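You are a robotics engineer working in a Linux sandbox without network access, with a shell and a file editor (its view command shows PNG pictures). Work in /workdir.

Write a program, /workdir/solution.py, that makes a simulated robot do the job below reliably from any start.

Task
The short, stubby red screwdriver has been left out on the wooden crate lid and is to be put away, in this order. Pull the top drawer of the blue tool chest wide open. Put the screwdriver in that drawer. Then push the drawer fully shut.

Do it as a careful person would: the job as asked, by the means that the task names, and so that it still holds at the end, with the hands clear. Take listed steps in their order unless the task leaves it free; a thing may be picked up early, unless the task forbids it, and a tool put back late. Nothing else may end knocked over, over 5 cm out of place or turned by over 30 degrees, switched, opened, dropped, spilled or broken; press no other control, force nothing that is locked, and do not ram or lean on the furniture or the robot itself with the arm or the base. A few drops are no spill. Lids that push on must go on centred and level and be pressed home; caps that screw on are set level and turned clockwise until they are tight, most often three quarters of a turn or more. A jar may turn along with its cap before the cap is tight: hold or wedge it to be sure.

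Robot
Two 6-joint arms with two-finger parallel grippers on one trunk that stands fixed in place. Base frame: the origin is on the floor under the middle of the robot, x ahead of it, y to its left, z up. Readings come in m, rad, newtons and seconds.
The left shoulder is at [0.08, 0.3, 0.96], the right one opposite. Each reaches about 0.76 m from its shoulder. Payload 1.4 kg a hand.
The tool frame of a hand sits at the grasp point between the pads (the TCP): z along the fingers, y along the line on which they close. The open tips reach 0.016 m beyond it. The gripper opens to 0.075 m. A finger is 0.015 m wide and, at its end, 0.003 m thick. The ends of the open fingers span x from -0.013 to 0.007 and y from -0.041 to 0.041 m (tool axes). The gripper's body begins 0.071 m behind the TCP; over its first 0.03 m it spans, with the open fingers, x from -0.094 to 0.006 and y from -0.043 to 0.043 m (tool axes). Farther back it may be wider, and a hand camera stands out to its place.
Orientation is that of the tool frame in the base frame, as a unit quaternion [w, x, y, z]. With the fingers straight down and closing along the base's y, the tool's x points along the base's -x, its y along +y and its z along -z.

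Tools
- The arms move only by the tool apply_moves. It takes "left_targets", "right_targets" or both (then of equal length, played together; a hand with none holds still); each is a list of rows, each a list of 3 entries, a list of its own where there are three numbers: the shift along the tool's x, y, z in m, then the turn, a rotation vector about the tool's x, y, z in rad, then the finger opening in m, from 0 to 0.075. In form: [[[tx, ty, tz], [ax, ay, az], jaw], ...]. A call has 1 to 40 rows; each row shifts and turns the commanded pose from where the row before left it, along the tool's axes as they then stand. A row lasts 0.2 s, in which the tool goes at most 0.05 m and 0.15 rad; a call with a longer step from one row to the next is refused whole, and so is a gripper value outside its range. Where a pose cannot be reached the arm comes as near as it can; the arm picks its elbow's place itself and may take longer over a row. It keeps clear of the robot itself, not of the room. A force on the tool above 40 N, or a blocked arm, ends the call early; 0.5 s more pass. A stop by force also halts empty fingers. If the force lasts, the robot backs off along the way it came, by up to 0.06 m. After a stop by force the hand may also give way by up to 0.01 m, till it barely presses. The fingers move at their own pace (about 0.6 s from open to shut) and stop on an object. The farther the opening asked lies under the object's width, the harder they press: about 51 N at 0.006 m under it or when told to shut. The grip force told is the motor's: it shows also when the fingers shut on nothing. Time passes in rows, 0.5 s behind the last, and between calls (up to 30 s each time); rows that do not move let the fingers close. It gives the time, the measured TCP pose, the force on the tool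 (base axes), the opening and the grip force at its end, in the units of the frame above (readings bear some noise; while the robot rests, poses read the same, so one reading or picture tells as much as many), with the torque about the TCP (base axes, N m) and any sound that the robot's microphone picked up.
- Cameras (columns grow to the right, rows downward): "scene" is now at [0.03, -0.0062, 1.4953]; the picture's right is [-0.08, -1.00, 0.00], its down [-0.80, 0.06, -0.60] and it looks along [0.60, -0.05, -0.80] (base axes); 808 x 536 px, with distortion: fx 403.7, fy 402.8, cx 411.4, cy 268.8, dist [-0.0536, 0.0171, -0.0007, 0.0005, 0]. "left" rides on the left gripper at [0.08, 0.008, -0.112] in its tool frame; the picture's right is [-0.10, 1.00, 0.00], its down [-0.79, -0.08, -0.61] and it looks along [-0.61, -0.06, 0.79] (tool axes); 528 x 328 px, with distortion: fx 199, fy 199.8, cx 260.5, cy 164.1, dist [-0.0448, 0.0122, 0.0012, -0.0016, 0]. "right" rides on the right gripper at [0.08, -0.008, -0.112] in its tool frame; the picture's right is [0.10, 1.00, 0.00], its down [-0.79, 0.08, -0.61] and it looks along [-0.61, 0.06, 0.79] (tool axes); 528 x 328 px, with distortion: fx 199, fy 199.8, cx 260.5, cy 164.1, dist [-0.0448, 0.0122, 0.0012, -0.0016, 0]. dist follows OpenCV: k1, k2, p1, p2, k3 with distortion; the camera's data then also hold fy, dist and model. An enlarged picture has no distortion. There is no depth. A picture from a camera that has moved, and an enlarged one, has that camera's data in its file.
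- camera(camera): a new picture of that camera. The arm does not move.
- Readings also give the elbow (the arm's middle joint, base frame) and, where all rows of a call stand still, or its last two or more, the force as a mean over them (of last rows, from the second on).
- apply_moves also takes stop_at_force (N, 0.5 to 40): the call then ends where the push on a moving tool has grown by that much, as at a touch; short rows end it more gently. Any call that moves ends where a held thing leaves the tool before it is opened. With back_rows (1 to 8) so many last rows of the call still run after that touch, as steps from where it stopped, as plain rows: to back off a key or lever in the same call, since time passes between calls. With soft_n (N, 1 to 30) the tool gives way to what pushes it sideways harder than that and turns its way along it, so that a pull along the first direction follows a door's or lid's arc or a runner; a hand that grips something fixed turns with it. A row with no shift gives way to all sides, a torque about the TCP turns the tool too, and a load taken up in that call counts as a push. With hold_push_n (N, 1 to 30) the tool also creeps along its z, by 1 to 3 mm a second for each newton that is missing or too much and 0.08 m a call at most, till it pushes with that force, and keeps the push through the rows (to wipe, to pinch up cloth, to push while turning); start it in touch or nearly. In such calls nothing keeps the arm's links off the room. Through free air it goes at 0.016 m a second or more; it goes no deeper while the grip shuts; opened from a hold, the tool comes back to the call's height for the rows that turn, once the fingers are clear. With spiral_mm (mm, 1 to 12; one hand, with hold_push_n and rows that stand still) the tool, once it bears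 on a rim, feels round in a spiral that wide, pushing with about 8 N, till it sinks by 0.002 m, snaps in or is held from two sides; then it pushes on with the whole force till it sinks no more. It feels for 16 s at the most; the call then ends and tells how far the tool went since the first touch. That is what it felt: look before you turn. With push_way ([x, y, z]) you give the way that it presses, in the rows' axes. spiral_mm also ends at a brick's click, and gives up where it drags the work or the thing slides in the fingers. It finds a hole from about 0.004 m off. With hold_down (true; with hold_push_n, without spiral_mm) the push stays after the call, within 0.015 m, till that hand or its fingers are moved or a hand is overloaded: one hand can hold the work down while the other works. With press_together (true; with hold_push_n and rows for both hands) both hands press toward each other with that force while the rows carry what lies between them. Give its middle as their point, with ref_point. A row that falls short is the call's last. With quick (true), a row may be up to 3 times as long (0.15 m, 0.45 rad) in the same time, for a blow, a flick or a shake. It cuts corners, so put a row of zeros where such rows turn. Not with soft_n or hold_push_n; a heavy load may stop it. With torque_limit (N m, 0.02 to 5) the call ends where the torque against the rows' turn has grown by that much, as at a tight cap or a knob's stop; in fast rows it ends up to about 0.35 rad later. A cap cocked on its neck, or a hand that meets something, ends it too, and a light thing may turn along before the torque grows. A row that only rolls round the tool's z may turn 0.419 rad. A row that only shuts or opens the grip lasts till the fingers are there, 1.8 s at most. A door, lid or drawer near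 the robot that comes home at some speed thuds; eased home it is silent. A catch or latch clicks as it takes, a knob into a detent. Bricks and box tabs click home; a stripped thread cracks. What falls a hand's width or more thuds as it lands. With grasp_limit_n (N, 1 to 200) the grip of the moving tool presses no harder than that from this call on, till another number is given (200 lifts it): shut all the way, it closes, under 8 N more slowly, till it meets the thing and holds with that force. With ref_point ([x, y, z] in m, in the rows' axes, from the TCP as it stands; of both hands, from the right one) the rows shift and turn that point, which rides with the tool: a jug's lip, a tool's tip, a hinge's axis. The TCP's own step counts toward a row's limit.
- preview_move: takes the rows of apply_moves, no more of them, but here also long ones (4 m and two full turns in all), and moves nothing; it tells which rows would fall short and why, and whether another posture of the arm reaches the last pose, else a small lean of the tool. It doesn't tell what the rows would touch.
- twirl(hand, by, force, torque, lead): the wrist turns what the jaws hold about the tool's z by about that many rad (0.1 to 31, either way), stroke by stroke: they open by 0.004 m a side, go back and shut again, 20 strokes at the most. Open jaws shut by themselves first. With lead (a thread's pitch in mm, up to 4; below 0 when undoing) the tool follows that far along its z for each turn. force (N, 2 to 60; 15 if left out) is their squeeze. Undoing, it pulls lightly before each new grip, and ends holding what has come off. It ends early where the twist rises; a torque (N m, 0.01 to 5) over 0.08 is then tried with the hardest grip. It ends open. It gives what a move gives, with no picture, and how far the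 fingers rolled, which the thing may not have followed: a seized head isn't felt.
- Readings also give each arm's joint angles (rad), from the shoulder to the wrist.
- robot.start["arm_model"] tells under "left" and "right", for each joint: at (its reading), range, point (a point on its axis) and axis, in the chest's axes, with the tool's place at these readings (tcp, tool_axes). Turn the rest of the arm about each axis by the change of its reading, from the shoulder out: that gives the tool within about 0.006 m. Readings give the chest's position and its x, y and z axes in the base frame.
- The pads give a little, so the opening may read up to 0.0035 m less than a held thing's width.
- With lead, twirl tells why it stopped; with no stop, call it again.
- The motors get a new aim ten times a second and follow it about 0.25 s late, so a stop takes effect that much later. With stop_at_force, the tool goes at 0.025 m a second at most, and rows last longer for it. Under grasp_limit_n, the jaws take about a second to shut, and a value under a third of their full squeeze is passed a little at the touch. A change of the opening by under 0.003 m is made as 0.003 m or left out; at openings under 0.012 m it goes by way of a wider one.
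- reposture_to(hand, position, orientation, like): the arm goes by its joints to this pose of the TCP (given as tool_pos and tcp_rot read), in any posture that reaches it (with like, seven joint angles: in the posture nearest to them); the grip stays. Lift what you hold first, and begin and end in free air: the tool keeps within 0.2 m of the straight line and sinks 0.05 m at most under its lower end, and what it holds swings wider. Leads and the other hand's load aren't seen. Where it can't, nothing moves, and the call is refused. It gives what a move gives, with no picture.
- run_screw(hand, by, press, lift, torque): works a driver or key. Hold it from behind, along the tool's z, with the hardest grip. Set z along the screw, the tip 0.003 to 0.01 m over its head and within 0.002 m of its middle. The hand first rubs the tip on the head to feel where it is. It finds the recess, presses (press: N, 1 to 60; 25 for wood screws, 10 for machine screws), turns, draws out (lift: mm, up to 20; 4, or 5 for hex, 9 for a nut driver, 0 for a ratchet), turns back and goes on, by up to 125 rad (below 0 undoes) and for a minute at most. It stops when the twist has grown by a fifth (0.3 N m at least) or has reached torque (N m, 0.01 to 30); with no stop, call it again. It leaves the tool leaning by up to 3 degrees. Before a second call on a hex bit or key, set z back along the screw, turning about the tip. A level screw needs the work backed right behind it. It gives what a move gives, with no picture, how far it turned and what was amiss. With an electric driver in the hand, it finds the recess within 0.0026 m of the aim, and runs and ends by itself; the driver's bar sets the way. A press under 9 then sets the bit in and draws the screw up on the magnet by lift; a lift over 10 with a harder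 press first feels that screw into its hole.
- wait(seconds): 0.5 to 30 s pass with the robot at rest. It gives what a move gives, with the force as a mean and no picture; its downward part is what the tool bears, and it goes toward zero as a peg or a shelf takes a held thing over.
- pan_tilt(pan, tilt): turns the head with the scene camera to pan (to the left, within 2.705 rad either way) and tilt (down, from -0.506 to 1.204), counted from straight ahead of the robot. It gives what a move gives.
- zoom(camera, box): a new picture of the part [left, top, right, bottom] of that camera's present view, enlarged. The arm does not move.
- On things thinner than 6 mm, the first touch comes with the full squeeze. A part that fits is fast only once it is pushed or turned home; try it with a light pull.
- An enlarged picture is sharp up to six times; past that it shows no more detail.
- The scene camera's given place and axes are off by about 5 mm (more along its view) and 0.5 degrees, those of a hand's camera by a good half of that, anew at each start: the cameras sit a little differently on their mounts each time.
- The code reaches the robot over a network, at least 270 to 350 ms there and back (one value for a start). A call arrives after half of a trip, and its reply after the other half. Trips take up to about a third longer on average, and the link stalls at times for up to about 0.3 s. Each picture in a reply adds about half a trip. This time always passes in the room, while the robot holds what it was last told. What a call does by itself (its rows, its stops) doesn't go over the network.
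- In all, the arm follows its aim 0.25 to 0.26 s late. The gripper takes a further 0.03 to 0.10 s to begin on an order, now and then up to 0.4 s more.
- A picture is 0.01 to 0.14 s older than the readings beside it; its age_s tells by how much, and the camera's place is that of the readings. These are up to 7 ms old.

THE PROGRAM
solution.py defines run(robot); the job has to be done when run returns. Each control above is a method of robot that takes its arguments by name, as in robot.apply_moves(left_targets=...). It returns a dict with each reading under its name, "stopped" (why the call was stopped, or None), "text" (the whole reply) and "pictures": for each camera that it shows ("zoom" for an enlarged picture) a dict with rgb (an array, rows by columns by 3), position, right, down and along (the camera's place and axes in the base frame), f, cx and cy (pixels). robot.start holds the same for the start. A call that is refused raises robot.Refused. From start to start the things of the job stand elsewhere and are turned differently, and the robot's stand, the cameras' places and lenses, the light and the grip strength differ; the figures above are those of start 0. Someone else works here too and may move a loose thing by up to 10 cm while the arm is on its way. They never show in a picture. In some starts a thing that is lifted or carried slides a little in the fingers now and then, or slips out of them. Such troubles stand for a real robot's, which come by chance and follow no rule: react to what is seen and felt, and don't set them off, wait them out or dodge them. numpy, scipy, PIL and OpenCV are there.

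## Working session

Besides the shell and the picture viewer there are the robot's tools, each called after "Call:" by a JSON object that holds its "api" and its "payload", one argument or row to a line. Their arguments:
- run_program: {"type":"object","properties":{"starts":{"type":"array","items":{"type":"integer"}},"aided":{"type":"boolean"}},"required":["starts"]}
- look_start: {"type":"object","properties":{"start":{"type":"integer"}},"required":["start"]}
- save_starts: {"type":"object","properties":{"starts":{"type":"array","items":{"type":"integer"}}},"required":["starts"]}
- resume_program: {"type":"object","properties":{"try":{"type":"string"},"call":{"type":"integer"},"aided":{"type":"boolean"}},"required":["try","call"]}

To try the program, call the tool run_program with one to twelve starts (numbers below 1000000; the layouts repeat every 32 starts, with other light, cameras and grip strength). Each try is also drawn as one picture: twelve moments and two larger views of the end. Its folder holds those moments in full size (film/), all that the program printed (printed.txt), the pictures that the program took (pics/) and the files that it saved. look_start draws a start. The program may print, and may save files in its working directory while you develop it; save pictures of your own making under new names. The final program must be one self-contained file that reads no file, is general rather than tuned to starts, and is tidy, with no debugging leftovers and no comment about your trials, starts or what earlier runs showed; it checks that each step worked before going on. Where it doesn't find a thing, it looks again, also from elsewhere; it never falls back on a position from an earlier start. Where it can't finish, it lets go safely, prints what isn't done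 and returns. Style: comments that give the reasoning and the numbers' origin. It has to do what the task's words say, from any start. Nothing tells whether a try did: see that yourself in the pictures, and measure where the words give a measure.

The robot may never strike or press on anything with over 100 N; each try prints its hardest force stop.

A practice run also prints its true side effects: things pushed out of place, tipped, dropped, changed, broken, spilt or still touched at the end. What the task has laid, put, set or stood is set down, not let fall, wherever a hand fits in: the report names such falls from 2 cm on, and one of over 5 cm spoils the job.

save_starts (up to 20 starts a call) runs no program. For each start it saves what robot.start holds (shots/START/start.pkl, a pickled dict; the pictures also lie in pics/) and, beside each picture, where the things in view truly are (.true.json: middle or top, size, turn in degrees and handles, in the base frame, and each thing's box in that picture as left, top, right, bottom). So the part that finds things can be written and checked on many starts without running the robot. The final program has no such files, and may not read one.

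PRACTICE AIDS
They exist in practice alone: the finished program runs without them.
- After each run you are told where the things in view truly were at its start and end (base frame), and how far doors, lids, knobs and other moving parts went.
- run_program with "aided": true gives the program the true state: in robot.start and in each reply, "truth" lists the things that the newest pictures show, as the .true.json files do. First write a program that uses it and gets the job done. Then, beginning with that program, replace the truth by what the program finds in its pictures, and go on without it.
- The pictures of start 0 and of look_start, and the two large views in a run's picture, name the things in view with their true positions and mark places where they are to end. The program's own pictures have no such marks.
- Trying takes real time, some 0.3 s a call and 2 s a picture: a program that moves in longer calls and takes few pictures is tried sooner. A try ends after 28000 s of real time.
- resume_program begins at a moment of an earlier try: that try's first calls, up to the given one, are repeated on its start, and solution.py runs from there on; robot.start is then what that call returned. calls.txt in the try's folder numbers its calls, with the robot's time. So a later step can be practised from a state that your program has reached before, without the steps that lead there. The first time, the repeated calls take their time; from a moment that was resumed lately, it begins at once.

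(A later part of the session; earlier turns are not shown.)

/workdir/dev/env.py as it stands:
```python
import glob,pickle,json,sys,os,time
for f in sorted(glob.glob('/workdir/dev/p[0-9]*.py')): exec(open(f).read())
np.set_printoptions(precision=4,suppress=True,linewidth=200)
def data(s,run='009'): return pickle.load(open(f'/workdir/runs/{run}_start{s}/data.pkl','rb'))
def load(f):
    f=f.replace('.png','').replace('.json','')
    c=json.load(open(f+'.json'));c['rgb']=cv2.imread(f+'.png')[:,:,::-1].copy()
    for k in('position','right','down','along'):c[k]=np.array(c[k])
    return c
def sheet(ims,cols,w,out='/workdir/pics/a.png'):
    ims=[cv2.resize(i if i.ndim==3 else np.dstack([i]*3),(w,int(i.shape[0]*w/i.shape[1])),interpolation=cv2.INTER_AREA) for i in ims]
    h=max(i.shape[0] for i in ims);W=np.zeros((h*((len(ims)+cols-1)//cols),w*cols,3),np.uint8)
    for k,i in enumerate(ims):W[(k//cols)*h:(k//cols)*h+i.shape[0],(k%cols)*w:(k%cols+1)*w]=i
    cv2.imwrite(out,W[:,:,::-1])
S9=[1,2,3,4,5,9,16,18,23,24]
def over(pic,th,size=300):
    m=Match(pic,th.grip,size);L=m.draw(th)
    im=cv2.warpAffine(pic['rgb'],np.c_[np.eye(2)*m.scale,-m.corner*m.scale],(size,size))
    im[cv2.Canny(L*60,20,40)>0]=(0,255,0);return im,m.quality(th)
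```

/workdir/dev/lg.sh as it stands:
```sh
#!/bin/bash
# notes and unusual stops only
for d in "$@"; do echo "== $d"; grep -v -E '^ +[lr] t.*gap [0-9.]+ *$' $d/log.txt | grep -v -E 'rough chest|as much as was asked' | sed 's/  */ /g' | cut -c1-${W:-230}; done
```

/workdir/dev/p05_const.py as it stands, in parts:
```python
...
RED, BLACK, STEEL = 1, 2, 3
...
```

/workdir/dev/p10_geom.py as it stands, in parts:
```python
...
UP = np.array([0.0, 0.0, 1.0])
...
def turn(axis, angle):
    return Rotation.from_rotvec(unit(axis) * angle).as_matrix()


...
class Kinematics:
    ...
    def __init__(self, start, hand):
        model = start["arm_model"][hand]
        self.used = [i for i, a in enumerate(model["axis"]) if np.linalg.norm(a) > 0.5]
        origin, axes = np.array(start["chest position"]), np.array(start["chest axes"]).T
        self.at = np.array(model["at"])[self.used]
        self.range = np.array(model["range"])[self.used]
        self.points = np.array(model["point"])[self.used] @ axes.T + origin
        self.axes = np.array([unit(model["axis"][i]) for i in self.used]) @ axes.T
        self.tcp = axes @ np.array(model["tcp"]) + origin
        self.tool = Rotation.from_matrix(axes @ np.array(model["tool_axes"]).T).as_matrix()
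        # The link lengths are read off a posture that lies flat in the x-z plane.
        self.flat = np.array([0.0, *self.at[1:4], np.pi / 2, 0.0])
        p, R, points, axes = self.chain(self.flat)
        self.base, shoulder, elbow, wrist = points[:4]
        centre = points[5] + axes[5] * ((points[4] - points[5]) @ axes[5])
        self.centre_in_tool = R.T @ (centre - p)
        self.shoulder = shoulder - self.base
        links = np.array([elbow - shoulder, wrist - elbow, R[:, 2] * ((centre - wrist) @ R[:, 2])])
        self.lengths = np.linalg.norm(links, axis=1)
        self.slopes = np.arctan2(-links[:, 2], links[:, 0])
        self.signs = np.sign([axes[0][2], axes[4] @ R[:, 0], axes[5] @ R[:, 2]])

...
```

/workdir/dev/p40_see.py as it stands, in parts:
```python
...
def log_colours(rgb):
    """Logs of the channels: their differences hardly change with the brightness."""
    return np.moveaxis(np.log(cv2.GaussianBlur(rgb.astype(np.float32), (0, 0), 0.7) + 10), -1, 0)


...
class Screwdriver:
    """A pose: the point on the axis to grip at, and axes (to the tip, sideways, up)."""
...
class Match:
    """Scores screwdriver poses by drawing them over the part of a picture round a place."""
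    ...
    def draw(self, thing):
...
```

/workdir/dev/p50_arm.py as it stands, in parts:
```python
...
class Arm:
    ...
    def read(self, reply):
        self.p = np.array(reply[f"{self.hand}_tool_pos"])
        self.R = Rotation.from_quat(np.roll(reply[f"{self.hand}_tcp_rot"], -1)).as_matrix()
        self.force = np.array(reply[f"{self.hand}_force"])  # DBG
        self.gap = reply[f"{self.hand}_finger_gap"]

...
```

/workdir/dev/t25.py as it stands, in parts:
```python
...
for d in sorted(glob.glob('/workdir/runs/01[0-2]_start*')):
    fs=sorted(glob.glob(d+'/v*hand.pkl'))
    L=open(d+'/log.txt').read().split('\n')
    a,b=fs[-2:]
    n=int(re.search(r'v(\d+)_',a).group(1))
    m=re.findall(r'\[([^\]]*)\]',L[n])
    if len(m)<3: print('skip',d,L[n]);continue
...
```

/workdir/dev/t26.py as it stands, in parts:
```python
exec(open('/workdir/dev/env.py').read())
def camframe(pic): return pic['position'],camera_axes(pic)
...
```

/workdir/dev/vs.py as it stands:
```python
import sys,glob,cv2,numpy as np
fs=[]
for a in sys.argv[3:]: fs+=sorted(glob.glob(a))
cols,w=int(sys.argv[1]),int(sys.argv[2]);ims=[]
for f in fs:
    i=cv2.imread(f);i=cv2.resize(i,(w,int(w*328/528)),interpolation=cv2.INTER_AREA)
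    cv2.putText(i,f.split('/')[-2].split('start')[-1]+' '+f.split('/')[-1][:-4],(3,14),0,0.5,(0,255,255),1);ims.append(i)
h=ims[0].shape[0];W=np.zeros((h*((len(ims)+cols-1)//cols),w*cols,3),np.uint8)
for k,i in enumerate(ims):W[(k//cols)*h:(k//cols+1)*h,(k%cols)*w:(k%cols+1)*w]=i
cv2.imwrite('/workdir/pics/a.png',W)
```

Call:
{"api": "run_program", "payload": {
  "starts": [13,14,15,17,19,20,21,22,25,26,27,28]
}}

```text
start 13: the program ran to its end; ended at 157 s after 97 calls; force stops 0; side effects: none; picture: runs/013_start13/film.png
truly, at the start (base frame, m): top tool chest drawer middle [0.961, -0.26, 0.872], slid to 0.0 (shut 0.0, open 0.375); stubby screwdriver middle [0.7, 0.32, 0.816], turned 8.0 degrees
truly, at the end (base frame, m): top tool chest drawer middle [0.961, -0.26, 0.872], slid to 0.0002 (shut 0.0, open 0.375); stubby screwdriver middle [0.97, -0.038, 0.869], turned -75.0 degrees
truly, parts that move: top tool chest drawer slides from 0 (shut) to 375 (open) mm: 0 at the start, 0 to 375 on the way, 0.2 at the end; second tool chest drawer slides from 0 (shut) to 375 (open) mm: 0 at the start, 0 to 0 on the way, 0 at the end; third tool chest drawer slides from 0 (shut) to 375 (open) mm: 0 at the start, 0 to 0 on the way, 0 at the end; fourth tool chest drawer slides from 0 (shut) to 375 (open) mm: 0 at the start, 0 to 0 on the way, 0 at the end; bronze bush slides from 0 (shut) to 12 (open) mm: 0 at the start, 0 to 0 on the way, 0 at the end; press ram slides from 0 (shut) to 60 (open) mm: -0 at the start, -0 to -0 on the way, -0 at the end; press button slides from 0 (shut) to 6 (open) mm: -0 at the start, -0 to -0 on the way, -0 at the end
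The screwdriver is in the top drawer, and the drawer is shut.

start 14: the program ran to its end; ended at 161 s after 91 calls; force stops 0; side effects: none; picture: runs/013_start14/film.png
truly, at the start (base frame, m): top tool chest drawer middle [0.961, -0.26, 0.872], slid to 0.0 (shut 0.0, open 0.375); stubby screwdriver middle [0.65, 0.422, 0.816], turned 103.0 degrees
truly, at the end (base frame, m): top tool chest drawer middle [0.961, -0.26, 0.872], slid to 0.0001 (shut 0.0, open 0.375); stubby screwdriver middle [0.989, -0.059, 0.869], turned -83.0 degrees; adjustable spanner middle [0.64, 0.681, 0.808], turned -65.0 degrees
truly, parts that move: top tool chest drawer slides from 0 (shut) to 375 (open) mm: 0 at the start, 0 to 375 on the way, 0.1 at the end; second tool chest drawer slides from 0 (shut) to 375 (open) mm: 0 at the start, 0 to 0 on the way, 0 at the end; third tool chest drawer slides from 0 (shut) to 375 (open) mm: 0 at the start, 0 to 0 on the way, 0 at the end; fourth tool chest drawer slides from 0 (shut) to 375 (open) mm: 0 at the start, 0 to 0 on the way, 0 at the end; bronze bush slides from 0 (shut) to 12 (open) mm: 0 at the start, 0 to 0 on the way, 0 at the end; press button slides from 0 (shut) to 6 (open) mm: -0 at the start, -0 to -0 on the way, -0 at the end; press ram slides from 0 (shut) to 60 (open) mm: -0 at the start, -0 to -0 on the way, -0 at the end
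The screwdriver is in the top drawer, and the drawer is shut.

start 15: the program ran to its end; ended at 166 s after 100 calls; force stops 0; side effects: none; picture: runs/013_start15/film.png
truly, at the start (base frame, m): top tool chest drawer middle [0.961, -0.21, 0.872], slid to 0.0 (shut 0.0, open 0.375); stubby screwdriver middle [0.627, 0.548, 0.816], turned 64.0 degrees
truly, at the end (base frame, m): top tool chest drawer middle [0.961, -0.21, 0.872], slid to 0.0001 (shut 0.0, open 0.375); stubby screwdriver middle [0.952, 0.008, 0.868], turned -73.0 degrees
truly, parts that move: top tool chest drawer slides from 0 (shut) to 375 (open) mm: 0 at the start, 0 to 375 on the way, 0.1 at the end; second tool chest drawer slides from 0 (shut) to 375 (open) mm: 0 at the start, 0 to 0 on the way, 0 at the end; third tool chest drawer slides from 0 (shut) to 375 (open) mm: 0 at the start, 0 to 0 on the way, 0 at the end; fourth tool chest drawer slides from 0 (shut) to 375 (open) mm: 0 at the start, 0 to 0 on the way, 0 at the end; bronze bush slides from 0 (shut) to 12 (open) mm: 0 at the start, 0 to 0 on the way, 0 at the end; press button slides from 0 (shut) to 6 (open) mm: -0 at the start, -0 to -0 on the way, -0 at the end; press ram slides from 0 (shut) to 60 (open) mm: -0 at the start, -0 to -0 on the way, -0 at the end
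The screwdriver is in the top drawer, and the drawer is shut.

start 17: the program ran to its end; ended at 159 s after 99 calls; force stops 0; side effects: none; picture: runs/013_start17/film.png
truly, at the start (base frame, m): top tool chest drawer middle [0.961, -0.21, 0.872], slid to 0.0 (shut 0.0, open 0.375); stubby screwdriver middle [0.661, 0.393, 0.816], turned 170.0 degrees
truly, at the end (base frame, m): top tool chest drawer middle [0.961, -0.21, 0.872], slid to 0.0001 (shut 0.0, open 0.375); stubby screwdriver middle [0.982, -0.022, 0.869], turned 130.0 degrees; top tool chest drawer inside top [1.051, -0.21, 0.852], turned -90.0 degrees
truly, parts that move: top tool chest drawer slides from 0 (shut) to 375 (open) mm: 0 at the start, 0 to 375 on the way, 0.1 at the end; second tool chest drawer slides from 0 (shut) to 375 (open) mm: 0 at the start, 0 to 0 on the way, 0 at the end; third tool chest drawer slides from 0 (shut) to 375 (open) mm: 0 at the start, 0 to 0 on the way, 0 at the end; fourth tool chest drawer slides from 0 (shut) to 375 (open) mm: 0 at the start, 0 to 0 on the way, 0 at the end; bronze bush slides from 0 (shut) to 12 (open) mm: 0 at the start, 0 to 0 on the way, 0 at the end; press ram slides from 0 (shut) to 60 (open) mm: -0 at the start, -0 to -0 on the way, -0 at the end; press button slides from 0 (shut) to 6 (open) mm: -0 at the start, -0 to -0 on the way, -0 at the end
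The screwdriver is in the top drawer, and the drawer is shut.

start 19: the program ran to its end; ended at 153 s after 84 calls; force stops 0; side effects: none; picture: runs/013_start19/film.png
truly, at the start (base frame, m): top tool chest drawer middle [0.961, -0.21, 0.872], slid to 0.0 (shut 0.0, open 0.375); stubby screwdriver middle [0.69, 0.412, 0.816], turned 44.0 degrees
truly, at the end (base frame, m): top tool chest drawer middle [0.961, -0.21, 0.872], slid to 0.0001 (shut 0.0, open 0.375); stubby screwdriver middle [1.085, -0.004, 0.869], turned -7.0 degrees
truly, parts that move: top tool chest drawer slides from 0 (shut) to 375 (open) mm: 0 at the start, 0 to 375 on the way, 0.1 at the end; second tool chest drawer slides from 0 (shut) to 375 (open) mm: 0 at the start, 0 to 0 on the way, 0 at the end; third tool chest drawer slides from 0 (shut) to 375 (open) mm: 0 at the start, 0 to 0 on the way, 0 at the end; fourth tool chest drawer slides from 0 (shut) to 375 (open) mm: 0 at the start, 0 to 0 on the way, 0 at the end; bronze bush slides from 0 (shut) to 12 (open) mm: 0 at the start, 0 to 0 on the way, 0 at the end; press ram slides from 0 (shut) to 60 (open) mm: -0 at the start, -0 to -0 on the way, -0 at the end; press button slides from 0 (shut) to 6 (open) mm: -0 at the start, -0 to -0 on the way, -0 at the end
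The screwdriver is in the top drawer, and the drawer is shut.

start 20: the program ran to its end; ended at 170 s after 102 calls; force stops 0; side effects: none; picture: runs/013_start20/film.png
truly, at the start (base frame, m): top tool chest drawer middle [0.961, -0.26, 0.872], slid to 0.0 (shut 0.0, open 0.375); stubby screwdriver middle [0.664, 0.502, 0.816], turned -144.0 degrees
truly, at the end (base frame, m): top tool chest drawer middle [0.961, -0.26, 0.872], slid to 0.0003 (shut 0.0, open 0.375); stubby screwdriver middle [0.928, -0.014, 0.869], turned 84.0 degrees; adjustable spanner middle [0.679, 0.71, 0.808], turned -65.0 degrees
truly, parts that move: top tool chest drawer slides from 0 (shut) to 375 (open) mm: 0 at the start, 0 to 375 on the way, 0.3 at the end; second tool chest drawer slides from 0 (shut) to 375 (open) mm: 0 at the start, 0 to 0 on the way, 0 at the end; third tool chest drawer slides from 0 (shut) to 375 (open) mm: 0 at the start, 0 to 0 on the way, 0 at the end; fourth tool chest drawer slides from 0 (shut) to 375 (open) mm: 0 at the start, 0 to 0 on the way, 0 at the end; bronze bush slides from 0 (shut) to 12 (open) mm: 0 at the start, 0 to 0 on the way, 0 at the end; press button slides from 0 (shut) to 6 (open) mm: -0 at the start, -0 to -0 on the way, -0 at the end; press ram slides from 0 (shut) to 60 (open) mm: -0 at the start, -0 to -0 on the way, -0 at the end; pressure knob turns from 0 (shut) to 270 (open) degrees: 0 at the start, 0 to 0 on the way, 0 at the end
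The screwdriver is in the top drawer, and the drawer is shut.

start 21: the program ran to its end; ended at 129 s after 71 calls; force stops 0; side effects: none; picture: runs/013_start21/film.png
truly, at the start (base frame, m): top tool chest drawer middle [0.961, -0.21, 0.872], slid to 0.0 (shut 0.0, open 0.375); stubby screwdriver middle [0.688, 0.38, 0.816], turned -38.0 degrees
truly, at the end (base frame, m): top tool chest drawer middle [0.586, -0.21, 0.872], slid to 0.375 (shut 0.0, open 0.375); stubby screwdriver middle [0.801, 0.425, 0.809], turned -78.0 degrees; top tool chest drawer inside top [0.676, -0.21, 0.852], turned -90.0 degrees; rag middle [0.399, 0.92, 0.829], its own corners [[0.413, 0.928, 0.818], [0.494, 0.861, 0.821], [0.348, 0.827, 0.855], [0.314, 0.978, 0.821]], 50% lying open
truly, parts that move: top tool chest drawer slides from 0 (shut) to 375 (open) mm: 0 at the start, 0 to 375 on the way, 375 at the end; second tool chest drawer slides from 0 (shut) to 375 (open) mm: 0 at the start, 0 to 0 on the way, 0 at the end; third tool chest drawer slides from 0 (shut) to 375 (open) mm: 0 at the start, 0 to 0 on the way, 0 at the end; fourth tool chest drawer slides from 0 (shut) to 375 (open) mm: 0 at the start, 0 to 0 on the way, 0 at the end; bronze bush slides from 0 (shut) to 12 (open) mm: 0 at the start, 0 to 0 on the way, 0 at the end; press button slides from 0 (shut) to 6 (open) mm: -0 at the start, -0 to -0 on the way, -0 at the end; press ram slides from 0 (shut) to 60 (open) mm: -0 at the start, -0 to -0 on the way, -0 at the end
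Not done: put the screwdriver in, shut the drawer (the screwdriver could not be picked up and carried over).

start 22: the program ran to its end; ended at 154 s after 91 calls; force stops 0; side effects: none; picture: runs/013_start22/film.png
truly, at the start (base frame, m): top tool chest drawer middle [0.961, -0.26, 0.872], slid to 0.0 (shut 0.0, open 0.375)
truly, at the end (base frame, m): top tool chest drawer middle [0.961, -0.26, 0.872], slid to 0.0001 (shut 0.0, open 0.375); stubby screwdriver middle [0.966, -0.154, 0.869], turned -67.0 degrees
truly, parts that move: top tool chest drawer slides from 0 (shut) to 375 (open) mm: 0 at the start, 0 to 375 on the way, 0.1 at the end; second tool chest drawer slides from 0 (shut) to 375 (open) mm: 0 at the start, 0 to 0 on the way, 0 at the end; third tool chest drawer slides from 0 (shut) to 375 (open) mm: 0 at the start, 0 to 0 on the way, 0 at the end; fourth tool chest drawer slides from 0 (shut) to 375 (open) mm: 0 at the start, 0 to 0 on the way, 0 at the end; bronze bush slides from 0 (shut) to 12 (open) mm: 0 at the start, 0 to 0 on the way, 0 at the end; press button slides from 0 (shut) to 6 (open) mm: -0 at the start, -0 to -0 on the way, -0 at the end; press ram slides from 0 (shut) to 60 (open) mm: -0 at the start, -0 to -0 on the way, -0 at the end; pressure knob turns from 0 (shut) to 270 (open) degrees: 0 at the start, 0 to 0 on the way, 0 at the end
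The screwdriver is in the top drawer, and the drawer is shut.

start 25: the program ran to its end; ended at 186 s after 101 calls; force stops 0; side effects: none; picture: runs/013_start25/film.png
truly, at the start (base frame, m): top tool chest drawer middle [0.911, -0.26, 0.872], slid to 0.0 (shut 0.0, open 0.375); stubby screwdriver middle [0.604, 0.502, 0.816], turned -43.0 degrees; bronze bush middle [0.8, 0.4, 0.832], slid to 0.0 (shut 0.0, open 0.012); rod gland middle [0.8, 0.4, 0.815], turned -90.0 degrees; nut driver middle [0.835, -0.262, 0.975], turned -91.0 degrees
truly, at the end (base frame, m): top tool chest drawer middle [0.911, -0.26, 0.872], slid to 0.0001 (shut 0.0, open 0.375); stubby screwdriver middle [0.894, -0.161, 0.869], turned -64.0 degrees; steel parts dish middle [0.752, 0.58, 0.821], turned -90.0 degrees; nut driver middle [0.835, -0.262, 0.975], turned -91.0 degrees
truly, parts that move: top tool chest drawer slides from 0 (shut) to 375 (open) mm: 0 at the start, 0 to 375 on the way, 0.1 at the end; bronze bush slides from 0 (shut) to 12 (open) mm: 0 at the start, 0 to 0 on the way, 0 at the end; second tool chest drawer slides from 0 (shut) to 375 (open) mm: 0 at the start, 0 to 0 on the way, 0 at the end; third tool chest drawer slides from 0 (shut) to 375 (open) mm: 0 at the start, 0 to 0 on the way, 0 at the end; fourth tool chest drawer slides from 0 (shut) to 375 (open) mm: 0 at the start, 0 to 0 on the way, 0 at the end; press button slides from 0 (shut) to 6 (open) mm: -0 at the start, -0 to -0 on the way, -0 at the end; press ram slides from 0 (shut) to 60 (open) mm: -0 at the start, -0 to -0 on the way, -0 at the end
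The screwdriver is in the top drawer, and the drawer is shut.

start 26: the program ran to its end; ended at 309 s after 166 calls; force stops 0; side effects: none; picture: runs/013_start26/film.png
truly, at the start (base frame, m): top tool chest drawer middle [0.911, -0.26, 0.872], slid to 0.0 (shut 0.0, open 0.375); bronze bush middle [0.8, 0.4, 0.832], slid to 0.0 (shut 0.0, open 0.012); rod gland middle [0.8, 0.4, 0.815], turned -90.0 degrees; nut driver middle [0.835, -0.262, 0.975], turned -91.0 degrees
truly, at the end (base frame, m): top tool chest drawer middle [0.536, -0.26, 0.872], slid to 0.375 (shut 0.0, open 0.375); stubby screwdriver middle [0.768, 0.473, 0.816], turned 137.0 degrees; top tool chest drawer inside top [0.626, -0.26, 0.852], turned -90.0 degrees; bronze bush middle [0.8, 0.4, 0.832], slid to 0.0 (shut 0.0, open 0.012); rod gland middle [0.8, 0.4, 0.815], turned -90.0 degrees; steel parts dish middle [0.785, 0.586, 0.821], turned -91.0 degrees; press button middle [0.927, 0.545, 0.869], slid to -0.0 (shut 0.0, open 0.006); adjustable spanner middle [0.643, 0.71, 0.808], turned -65.0 degrees; pressure switch middle [0.823, 0.7, 0.83], turned -90.0 degrees; press ram middle [0.95, 0.4, 1.016], slid to -0.0 (shut 0.0, open 0.06); brass blanking cap middle [0.935, 0.67, 0.868], turned -90.0 degrees; pressure knob middle [1.03, 0.617, 0.986], turned to 0.0 degrees (shut 0.0, open 270.0); leak test key middle [1.083, 0.538, 0.985], slid to -0.0 (shut 0.0, open 0.002); air valve middle [1.034, 0.677, 1.068], turned to -0.0 degrees (shut 0.0, open 90.0)
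truly, parts that move: top tool chest drawer slides from 0 (shut) to 375 (open) mm: 0 at the start, 0 to 375 on the way, 375 at the end; bronze bush slides from 0 (shut) to 12 (open) mm: 0 at the start, 0 to 0 on the way, 0 at the end; second tool chest drawer slides from 0 (shut) to 375 (open) mm: 0 at the start, 0 to 0 on the way, 0 at the end; third tool chest drawer slides from 0 (shut) to 375 (open) mm: 0 at the start, 0 to 0 on the way, 0 at the end; fourth tool chest drawer slides from 0 (shut) to 375 (open) mm: 0 at the start, 0 to 0 on the way, 0 at the end; press button slides from 0 (shut) to 6 (open) mm: -0 at the start, -0 to -0 on the way, -0 at the end; press ram slides from 0 (shut) to 60 (open) mm: -0 at the start, -0 to -0 on the way, -0 at the end; pressure knob turns from 0 (shut) to 270 (open) degrees: 0 at the start, 0 to 0 on the way, 0 at the end
Not done: put the screwdriver in, shut the drawer (the screwdriver could not be picked up and carried over).

start 27: the program ran to its end; ended at 157 s after 92 calls; force stops 0; side effects: none; picture: runs/013_start27/film.png
truly, at the start (base frame, m): top tool chest drawer middle [0.961, -0.26, 0.872], slid to 0.0 (shut 0.0, open 0.375); stubby screwdriver middle [0.703, 0.421, 0.816], turned 83.0 degrees
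truly, at the end (base frame, m): top tool chest drawer middle [0.961, -0.26, 0.872], slid to 0.0001 (shut 0.0, open 0.375); stubby screwdriver middle [0.953, -0.167, 0.868], turned -78.0 degrees; adjustable spanner middle [0.674, 0.71, 0.808], turned -65.0 degrees
truly, parts that move: top tool chest drawer slides from 0 (shut) to 375 (open) mm: 0 at the start, 0 to 375 on the way, 0.1 at the end; second tool chest drawer slides from 0 (shut) to 375 (open) mm: 0 at the start, 0 to 0 on the way, 0 at the end; third tool chest drawer slides from 0 (shut) to 375 (open) mm: 0 at the start, 0 to 0 on the way, 0 at the end; fourth tool chest drawer slides from 0 (shut) to 375 (open) mm: 0 at the start, 0 to 0 on the way, 0 at the end; bronze bush slides from 0 (shut) to 12 (open) mm: 0 at the start, 0 to 0 on the way, 0 at the end; press button slides from 0 (shut) to 6 (open) mm: -0 at the start, -0 to -0 on the way, -0 at the end; press ram slides from 0 (shut) to 60 (open) mm: -0 at the start, -0 to -0 on the way, -0 at the end
The screwdriver is in the top drawer, and the drawer is shut.

start 28: the program ran to its end; ended at 168 s after 97 calls; force stops 1, the hardest at 40 N; side effects: none; picture: runs/013_start28/film.png
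truly, at the start (base frame, m): top tool chest drawer middle [0.961, -0.26, 0.872], slid to 0.0 (shut 0.0, open 0.375)
truly, at the end (base frame, m): top tool chest drawer middle [0.961, -0.26, 0.872], slid to 0.0001 (shut 0.0, open 0.375); stubby screwdriver middle [0.986, -0.04, 0.868], turned -76.0 degrees; adjustable spanner middle [0.64, 0.739, 0.808], turned -65.0 degrees
truly, parts that move: top tool chest drawer slides from 0 (shut) to 375 (open) mm: 0 at the start, 0 to 375 on the way, 0.1 at the end; second tool chest drawer slides from 0 (shut) to 375 (open) mm: 0 at the start, 0 to 0 on the way, 0 at the end; third tool chest drawer slides from 0 (shut) to 375 (open) mm: 0 at the start, 0 to 0 on the way, 0 at the end; fourth tool chest drawer slides from 0 (shut) to 375 (open) mm: 0 at the start, 0 to 0 on the way, 0 at the end; bronze bush slides from 0 (shut) to 12 (open) mm: 0 at the start, 0 to 0 on the way, 0 at the end; press button slides from 0 (shut) to 6 (open) mm: -0 at the start, -0 to -0 on the way, -0 at the end; press ram slides from 0 (shut) to 60 (open) mm: -0 at the start, -0 to -0 on the way, -0 at the end
The screwdriver is in the top drawer, and the drawer is shut.
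```

```bash
cd /workdir; W=170 dev/lg.sh runs/013_start{21,26} | grep -v -E '^chest|^pinch'; W=200 dev/lg.sh runs/013_start28 | grep -E 'stopped|stow|floor'
```

```text
== runs/013_start21
drawer 0.3756 0.0279
found scene [0.658 0.397 0.8165] -37.6484 r 0.6057
grasp [ 0. 0. 40. 0.] 0 [0.6532 0.4007 0.8168]
hand sees [0.7972 0.4457 0.8156] [139.2 48.7 -0.9] [-71. -6.] 0.6389
no grasp
found scene [0.788 0.4509 0.8165] -78.1863 r 0.7433
no grasp
found scene [0.7877 0.451 0.8165] -77.6169 r 0.7431
no grasp
found scene [0.7879 0.4509 0.8165] -78.3068 r 0.7433
no grasp
found scene [0.7883 0.451 0.8165] -78.6063 r 0.7437
no grasp
found scene [0.7874 0.4508 0.8165] -77.6436 r 0.7427
no grasp
found scene [0.7884 0.4511 0.8165] -78.6039 r 0.7438
no grasp
found scene [0.7879 0.4509 0.8165] -78.3239 r 0.7432
no grasp
== runs/013_start26
drawer 0.3772 0.0253
found scene [0.7138 0.4583 0.8165] 174.3010 r 0.6727
grasp [180. 0. 45. 10.] 0 [0.7074 0.4583 0.8216]
hand sees [0.7398 0.4706 0.8543] [26.1 12.3 37.8] [166. -47.] 0.5695
grasp [180. 0. 50. 25.] 0 [0.7326 0.4691 0.8662]
hand sees None None None None
no grasp
found scene [0.7894 0.4691 0.8165] 170.5683 r 0.7488
grasp [180. 0. 50. 20.] 0.0500 [0.7335 0.4757 0.826 ]
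hand sees [0.7529 0.4738 0.8498] [-36.5 4.7 33.3] [165. -44.] 0.6107
grasp [180. 0. 50. 25.] 0.0120 [0.7364 0.4713 0.8617]
touch True [ -2.3 -2.3 -27.1]
hand sees [0.7628 0.4651 0.8371] [ 9.9 -8.7 -12.6] [136. -39.] 0.4550
shut on 0.0000 0.0293
found scene [0.7896 0.4701 0.8165] 174.2459 r 0.7492
grasp [180. 0. 50. 20.] 0.0500 [0.7334 0.4731 0.826 ]
hand sees [0.7611 0.4697 0.8446] [-28.5 -0.4 28.1] [165. -38.] 0.6466
grasp [180. 0. 50. 25.] 0.0250 [0.7331 0.4672 0.8565]
touch True [ -3.2 -2.7 -22.5]
hand sees [0.7588 0.4634 0.8369] [-2.4 -6.2 -7.7] [130. -38.] 0.4466
shut on 0.0000 0.0259
found scene [0.7886 0.4665 0.8165] 155.3326 r 0.7474
grasp [180. 15. 50. 25.] 0.0500 [0.7364 0.485 0.8296]
hand sees [0.7662 0.4692 0.8415] [-22.4 2.6 25. ] [148. -32.] 0.6170
grasp [180. 15. 50. 25.] 0.0250 [0.7393 0.4739 0.8546]
touch True [ -3.6 -2.1 -19.6]
hand sees [0.7657 0.4672 0.8367] [-0.5 -2. -4.9] [128. -37.] 0.5405
shut on 0.0000 0.0259
found scene [0.7894 0.458 0.8165] 138.5885 r 0.7463
grasp [180. 15. 50. 30.] 0.0500 [0.7444 0.4901 0.8321]
hand sees [0.7253 0.4854 0.8615] [-64. 27.4 45. ] [130. -48.] 0.4594
no grasp
found scene [0.789 0.4576 0.8165] 138.2737 r 0.7459
grasp [180. 15. 50. 30.] 0.0500 [0.7442 0.49 0.8321]
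hand sees [0.7264 0.4856 0.8617] [-62.6 28. 45.2] [132. -48.] 0.4698
no grasp
found scene [0.7889 0.4576 0.8165] 138.2710 r 0.7457
grasp [180. 15. 50. 30.] 0.0500 [0.744 0.49 0.8321]
hand sees [0.7254 0.4866 0.8623] [-63.5 29. 45.8] [132. -48.] 0.4641
no grasp
found scene [0.7888 0.4573 0.8165] 137.0694 r 0.7456
grasp [180. 30. 50. 30.] 0.0500 [0.7451 0.4886 0.8335]
hand sees [0.7141 0.4712 0.8649] [-74.7 13.9 48.4] [126. -44.] 0.4413
no grasp
 r t31 p [ 0.8032 -0.3623 0.9165] lag [ 2. 2.4 -8.4] F [ 0.6 -0.3 0.6] gap 0.0601 stopped in row 1 (right hand): the force on the tool passed its limit at 40 N (the readings are from after the stop); 
stow 0.0280 [ 0.6063 -0.0096 0.8824] [ 0.5807 -0.2016 -0.7888] fall 0.0074 room 0.2000 0.2054
stow 0.0198 [ 0.5891 -0.0122 0.8875] [ 0.494 -0.314 -0.8108] fall 0.0110 room 0.2590 0.2000
floor True [ 7.8 -4.9 -4.7]
```

View /workdir/runs/013_start26/film.png

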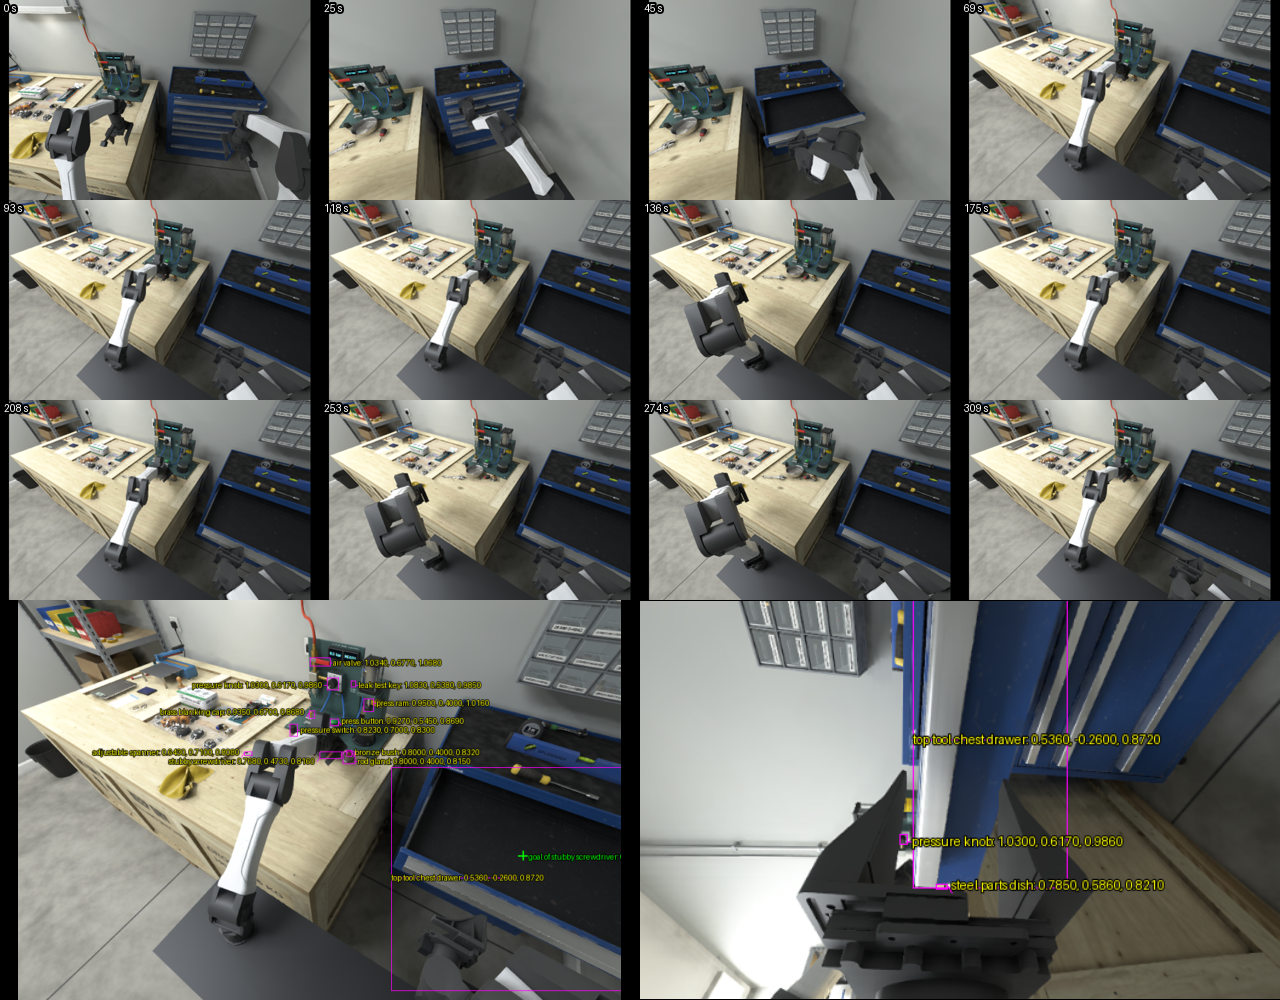

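```bash
cd /workdir; ls runs/013_start21/*.png runs/013_start26/v*.png | tr '\n' ' '; python3 dev/vs.py 3 600 $(ls runs/013_start21/v*.png | head -3) $(ls runs/013_start26/v*.png | head -6)
```

```text
runs/013_start21/film.png runs/013_start21/v036_find.png runs/013_start21/v039_hand.png runs/013_start21/v042_find.png runs/013_start21/v045_find.png runs/013_start21/v048_find.png runs/013_start21/v051_find.png runs/013_start21/v054_find.png runs/013_start21/v057_find.png runs/013_start21/v060_find.png runs/013_start26/v037_find.png runs/013_start26/v040_hand.png runs/013_start26/v043_hand.png runs/013_start26/v046_find.png runs/013_start26/v049_hand.png runs/013_start26/v072_hand.png runs/013_start26/v078_find.png runs/013_start26/v081_hand.png runs/013_start26/v102_hand.png runs/013_start26/v108_find.png runs/013_start26/v111_hand.png runs/013_start26/v131_hand.png runs/013_start26/v137_find.png runs/013_start26/v140_hand.png runs/013_start26/v143_find.png runs/013_start26/v146_hand.png runs/013_start26/v149_find.png runs/013_start26/v152_hand.png runs/013_start26/v155_find.png runs/013_start26/v158_hand.png 
```

View /workdir/pics/a.png

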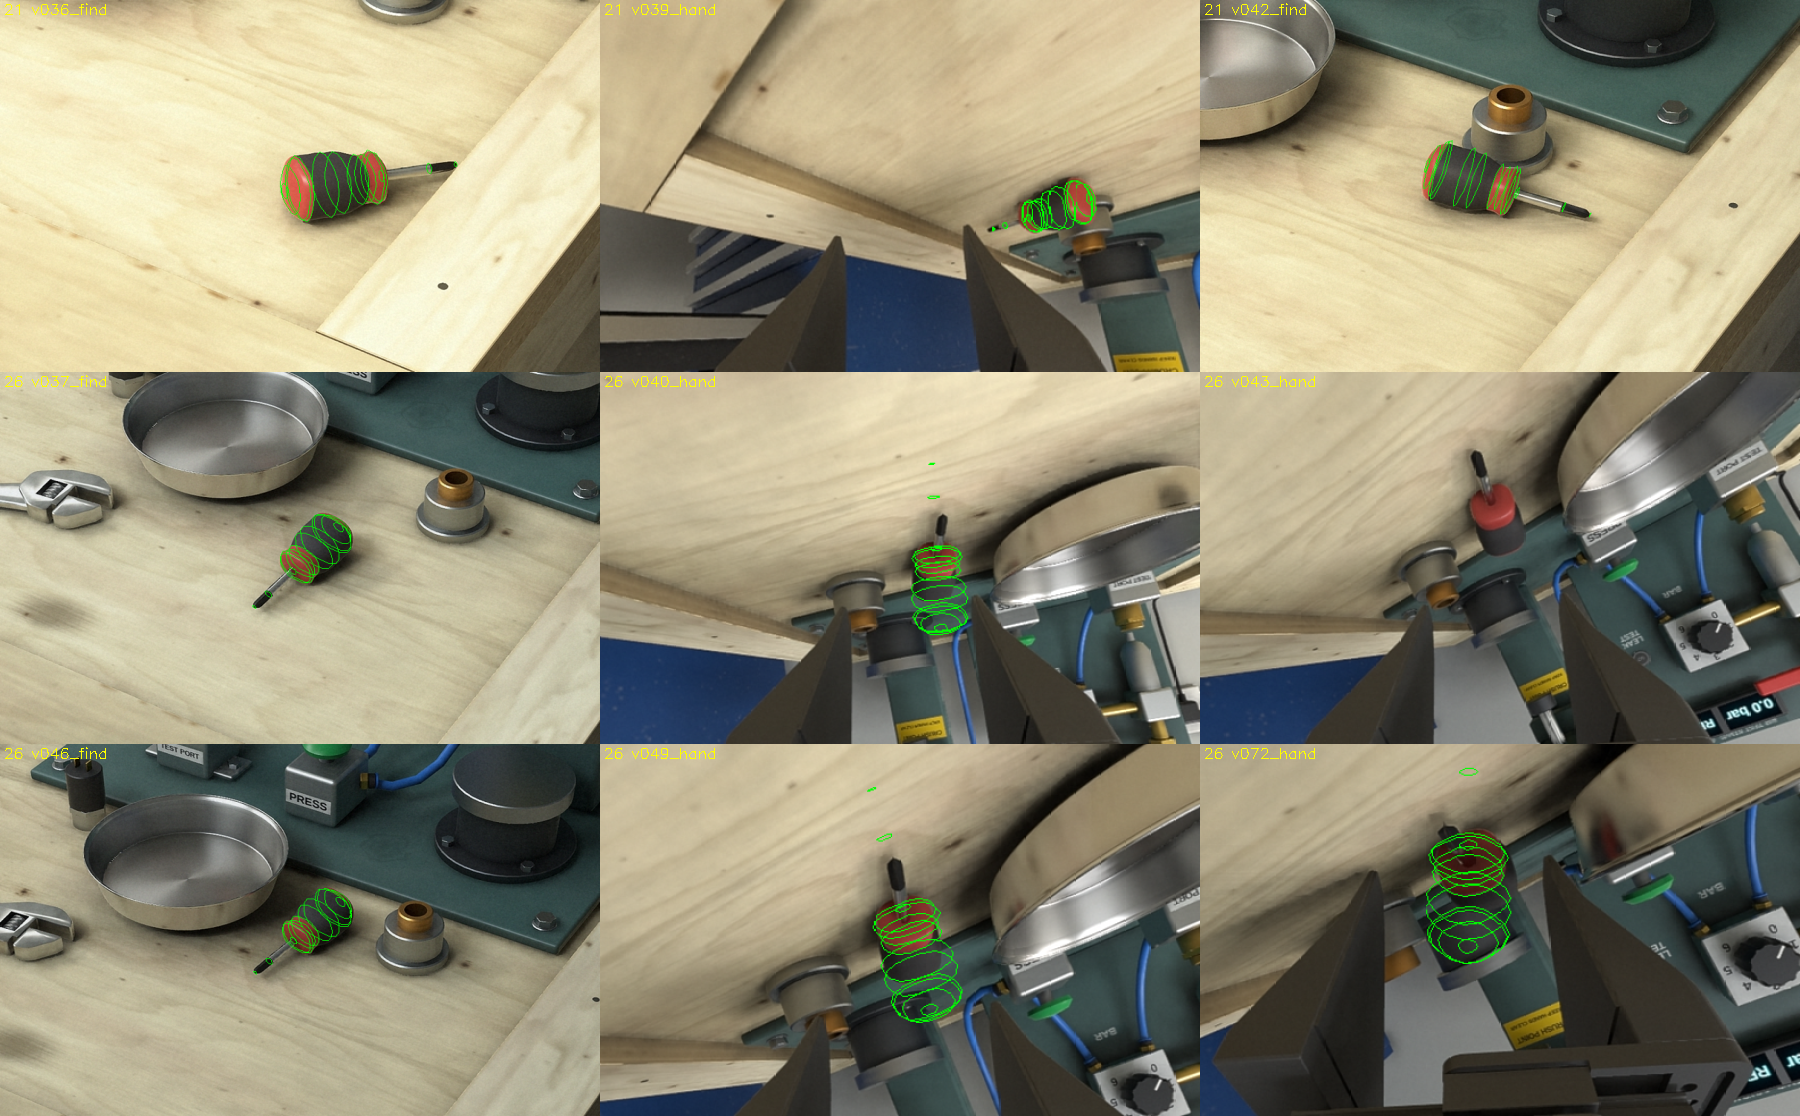

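```bash
cd /workdir; cat > dev/t28.py <<'EOF'
exec(open('/workdir/dev/env.py').read())
import re
# collect all on-lid hand pictures with the logged fit
items=[]
for d in sorted(glob.glob('/workdir/runs/01[0-3]_start*')):
    L=[l for l in re.split(r'\n(?=\S|    [lr] t)',open(d+'/log.txt').read()) if not l.startswith(('right joints','left joints','chest position','chest axes','head pan'))]
    sees=[i for i,l in enumerate(L) if l.startswith('hand sees')]
    fs=sorted(glob.glob(d+'/v*hand.pkl'))
    assert len(fs)==len(sees),(d,len(fs),len(sees))
    last=None
    for i,l in enumerate(L):
        m=re.findall(r'\[([^\]]*)\]',l)
        if l.startswith('scene [') and len(m)>1: last=(np.array(m[1].split(),float),float(l.split()[-1]))
        if l.startswith('found') and m: last=(np.array(m[0].split(),float),float(l.split('] ')[1].split()[0]))
        if i in sees:
            if i+1<len(L) and L[i+1].startswith('held'): continue
            old=None
            if len(m)>=3: old=(np.array(m[0].split(),float),np.array(m[2].split(),float))
            items.append((d.split('/')[-1]+' '+fs[sees.index(i)].split('/')[-1][:4],fs[sees.index(i)],last,old))
pickle.dump(items,open('/workdir/pics/lidpics.pkl','wb'));print(len(items))
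for n,f,last,old in items:
    if old is None or abs(old[1][1])>15: continue
    pic=pickle.load(open(f,'rb'))
    th=Screwdriver(old[0],turn(UP,np.radians(old[1][0]))@turn([0,1,0],-np.radians(old[1][1])))
    m=Match(pic,th.grip,300);lab=m.draw(th)
    rgb=cv2.warpAffine(pic['rgb'],np.c_[np.eye(2)*m.scale,-m.corner*m.scale],(300,300))
    r,g,b=log_colours(rgb)
    k=cv2.erode((lab==BLACK).astype(np.uint8),np.ones((5,5)))>0
    if k.sum()<30: continue
    print(n,'g-r',np.percentile((g-r)[k],[10,50,90]).round(2),'b-r',np.percentile((b-r)[k],[50]).round(2),'dip',old[1][1].round())
EOF
python3 dev/t28.py | awk 'NR==1 || NR%2==0'; python3 - <<'EOF'
import cv2,numpy as np
for f,pts in (('v043_hand',[(265,150),(230,195),(300,160),(340,230),(265,215)]),('v049_hand',[(275,205),(330,200),(245,240),(400,280),(220,265)])):
    im=cv2.imread(f'/workdir/runs/013_start26/{f}.png')[:,:,::-1].astype(float)
    for x,y in pts:
        c=im[y-2:y+3,x-2:x+3].mean((0,1));l=np.log(c+10);print(f,(x,y),c.round(),'g-r %.2f b-r %.2f'%(l[1]-l[0],l[2]-l[0]))
EOF
```

```text
86
010_start1 v036 g-r [-0.    0.02  0.03] b-r [0.09] dip -7.0
011_start0 v044 g-r [-0.02 -0.01  0.01] b-r [0.01] dip -9.0
011_start0 v066 g-r [-0.02 -0.01  0.01] b-r [0.01] dip -9.0
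011_start16 v038 g-r [-0.04 -0.01  0.01] b-r [-0.01] dip -11.0
011_start16 v056 g-r [-0.03 -0.01  0.01] b-r [-0.] dip -10.0
011_start23 v057 g-r [-0.01  0.02  0.04] b-r [0.08] dip -8.0
011_start4 v045 g-r [-0.08 -0.05 -0.03] b-r [-0.05] dip -9.0
011_start4 v062 g-r [-0.05 -0.04 -0.03] b-r [-0.04] dip -6.0
012_start10 v051 g-r [-0.08 -0.07 -0.06] b-r [-0.04] dip -10.0
012_start12 v043 g-r [0.   0.01 0.02] b-r [0.09] dip -8.0
012_start12 v058 g-r [-0.01  0.01  0.02] b-r [0.07] dip -10.0
012_start12 v082 g-r [-0.03  0.01  0.03] b-r [0.05] dip -3.0
012_start12 v114 g-r [-0.01  0.02  0.03] b-r [0.07] dip 6.0
012_start2 v056 g-r [-0.01  0.01  0.02] b-r [0.05] dip -5.0
012_start3 v057 g-r [-0.12 -0.09 -0.05] b-r [-0.15] dip -6.0
012_start5 v042 g-r [-0.06 -0.04 -0.02] b-r [-0.04] dip -5.0
012_start6 v039 g-r [-0.04 -0.02 -0.  ] b-r [-0.04] dip -1.0
012_start7 v035 g-r [-0.03 -0.    0.01] b-r [0.01] dip -10.0
012_start8 v042 g-r [-0.05 -0.03 -0.01] b-r [-0.] dip -3.0
012_start9 v035 g-r [-0.04  0.    0.02] b-r [0.04] dip -4.0
012_start9 v057 g-r [-0.04  0.    0.02] b-r [0.04] dip -2.0
012_start9 v079 g-r [-0.04  0.    0.01] b-r [0.04] dip -4.0
012_start9 v100 g-r [-0.04  0.    0.02] b-r [0.04] dip -3.0
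012_start9 v121 g-r [-0.04  0.    0.02] b-r [0.04] dip -3.0
013_start13 v035 g-r [-0.03 -0.01  0.01] b-r [0.04] dip -9.0
013_start14 v049 g-r [-0.05 -0.01  0.02] b-r [-0.04] dip -6.0
013_start17 v039 g-r [-0.04 -0.02 -0.01] b-r [-0.05] dip -4.0
013_start19 v034 g-r [-0.04 -0.02 -0.01] b-r [-0.01] dip -8.0
013_start20 v055 g-r [-0.04 -0.01  0.02] b-r [-0.02] dip -8.0
013_start25 v047 g-r [-0.03 -0.01 -0.  ] b-r [-0.03] dip -9.0
013_start28 v033 g-r [-0.06 -0.05 -0.04] b-r [-0.04] dip -9.0
v043_hand (265, 150) [51. 50. 51.] g-r -0.01 b-r -0.00
v043_hand (230, 195) [21. 25. 23.] g-r 0.12 b-r 0.08
v043_hand (300, 160) [57. 74. 72.] g-r 0.23 b-r 0.20
v043_hand (340, 230) [55. 50. 41.] g-r -0.08 b-r -0.24
v043_hand (265, 215) [39. 40. 39.] g-r 0.01 b-r -0.01
v049_hand (275, 205) [42. 82. 41.] g-r 0.58 b-r -0.01
v049_hand (330, 200) [44. 58. 57.] g-r 0.22 b-r 0.21
v049_hand (245, 240) [33. 34. 35.] g-r 0.02 b-r 0.05
v049_hand (400, 280) [58. 60. 54.] g-r 0.03 b-r -0.06
v049_hand (220, 265) [50. 49. 44.] g-r -0.01 b-r -0.11
```

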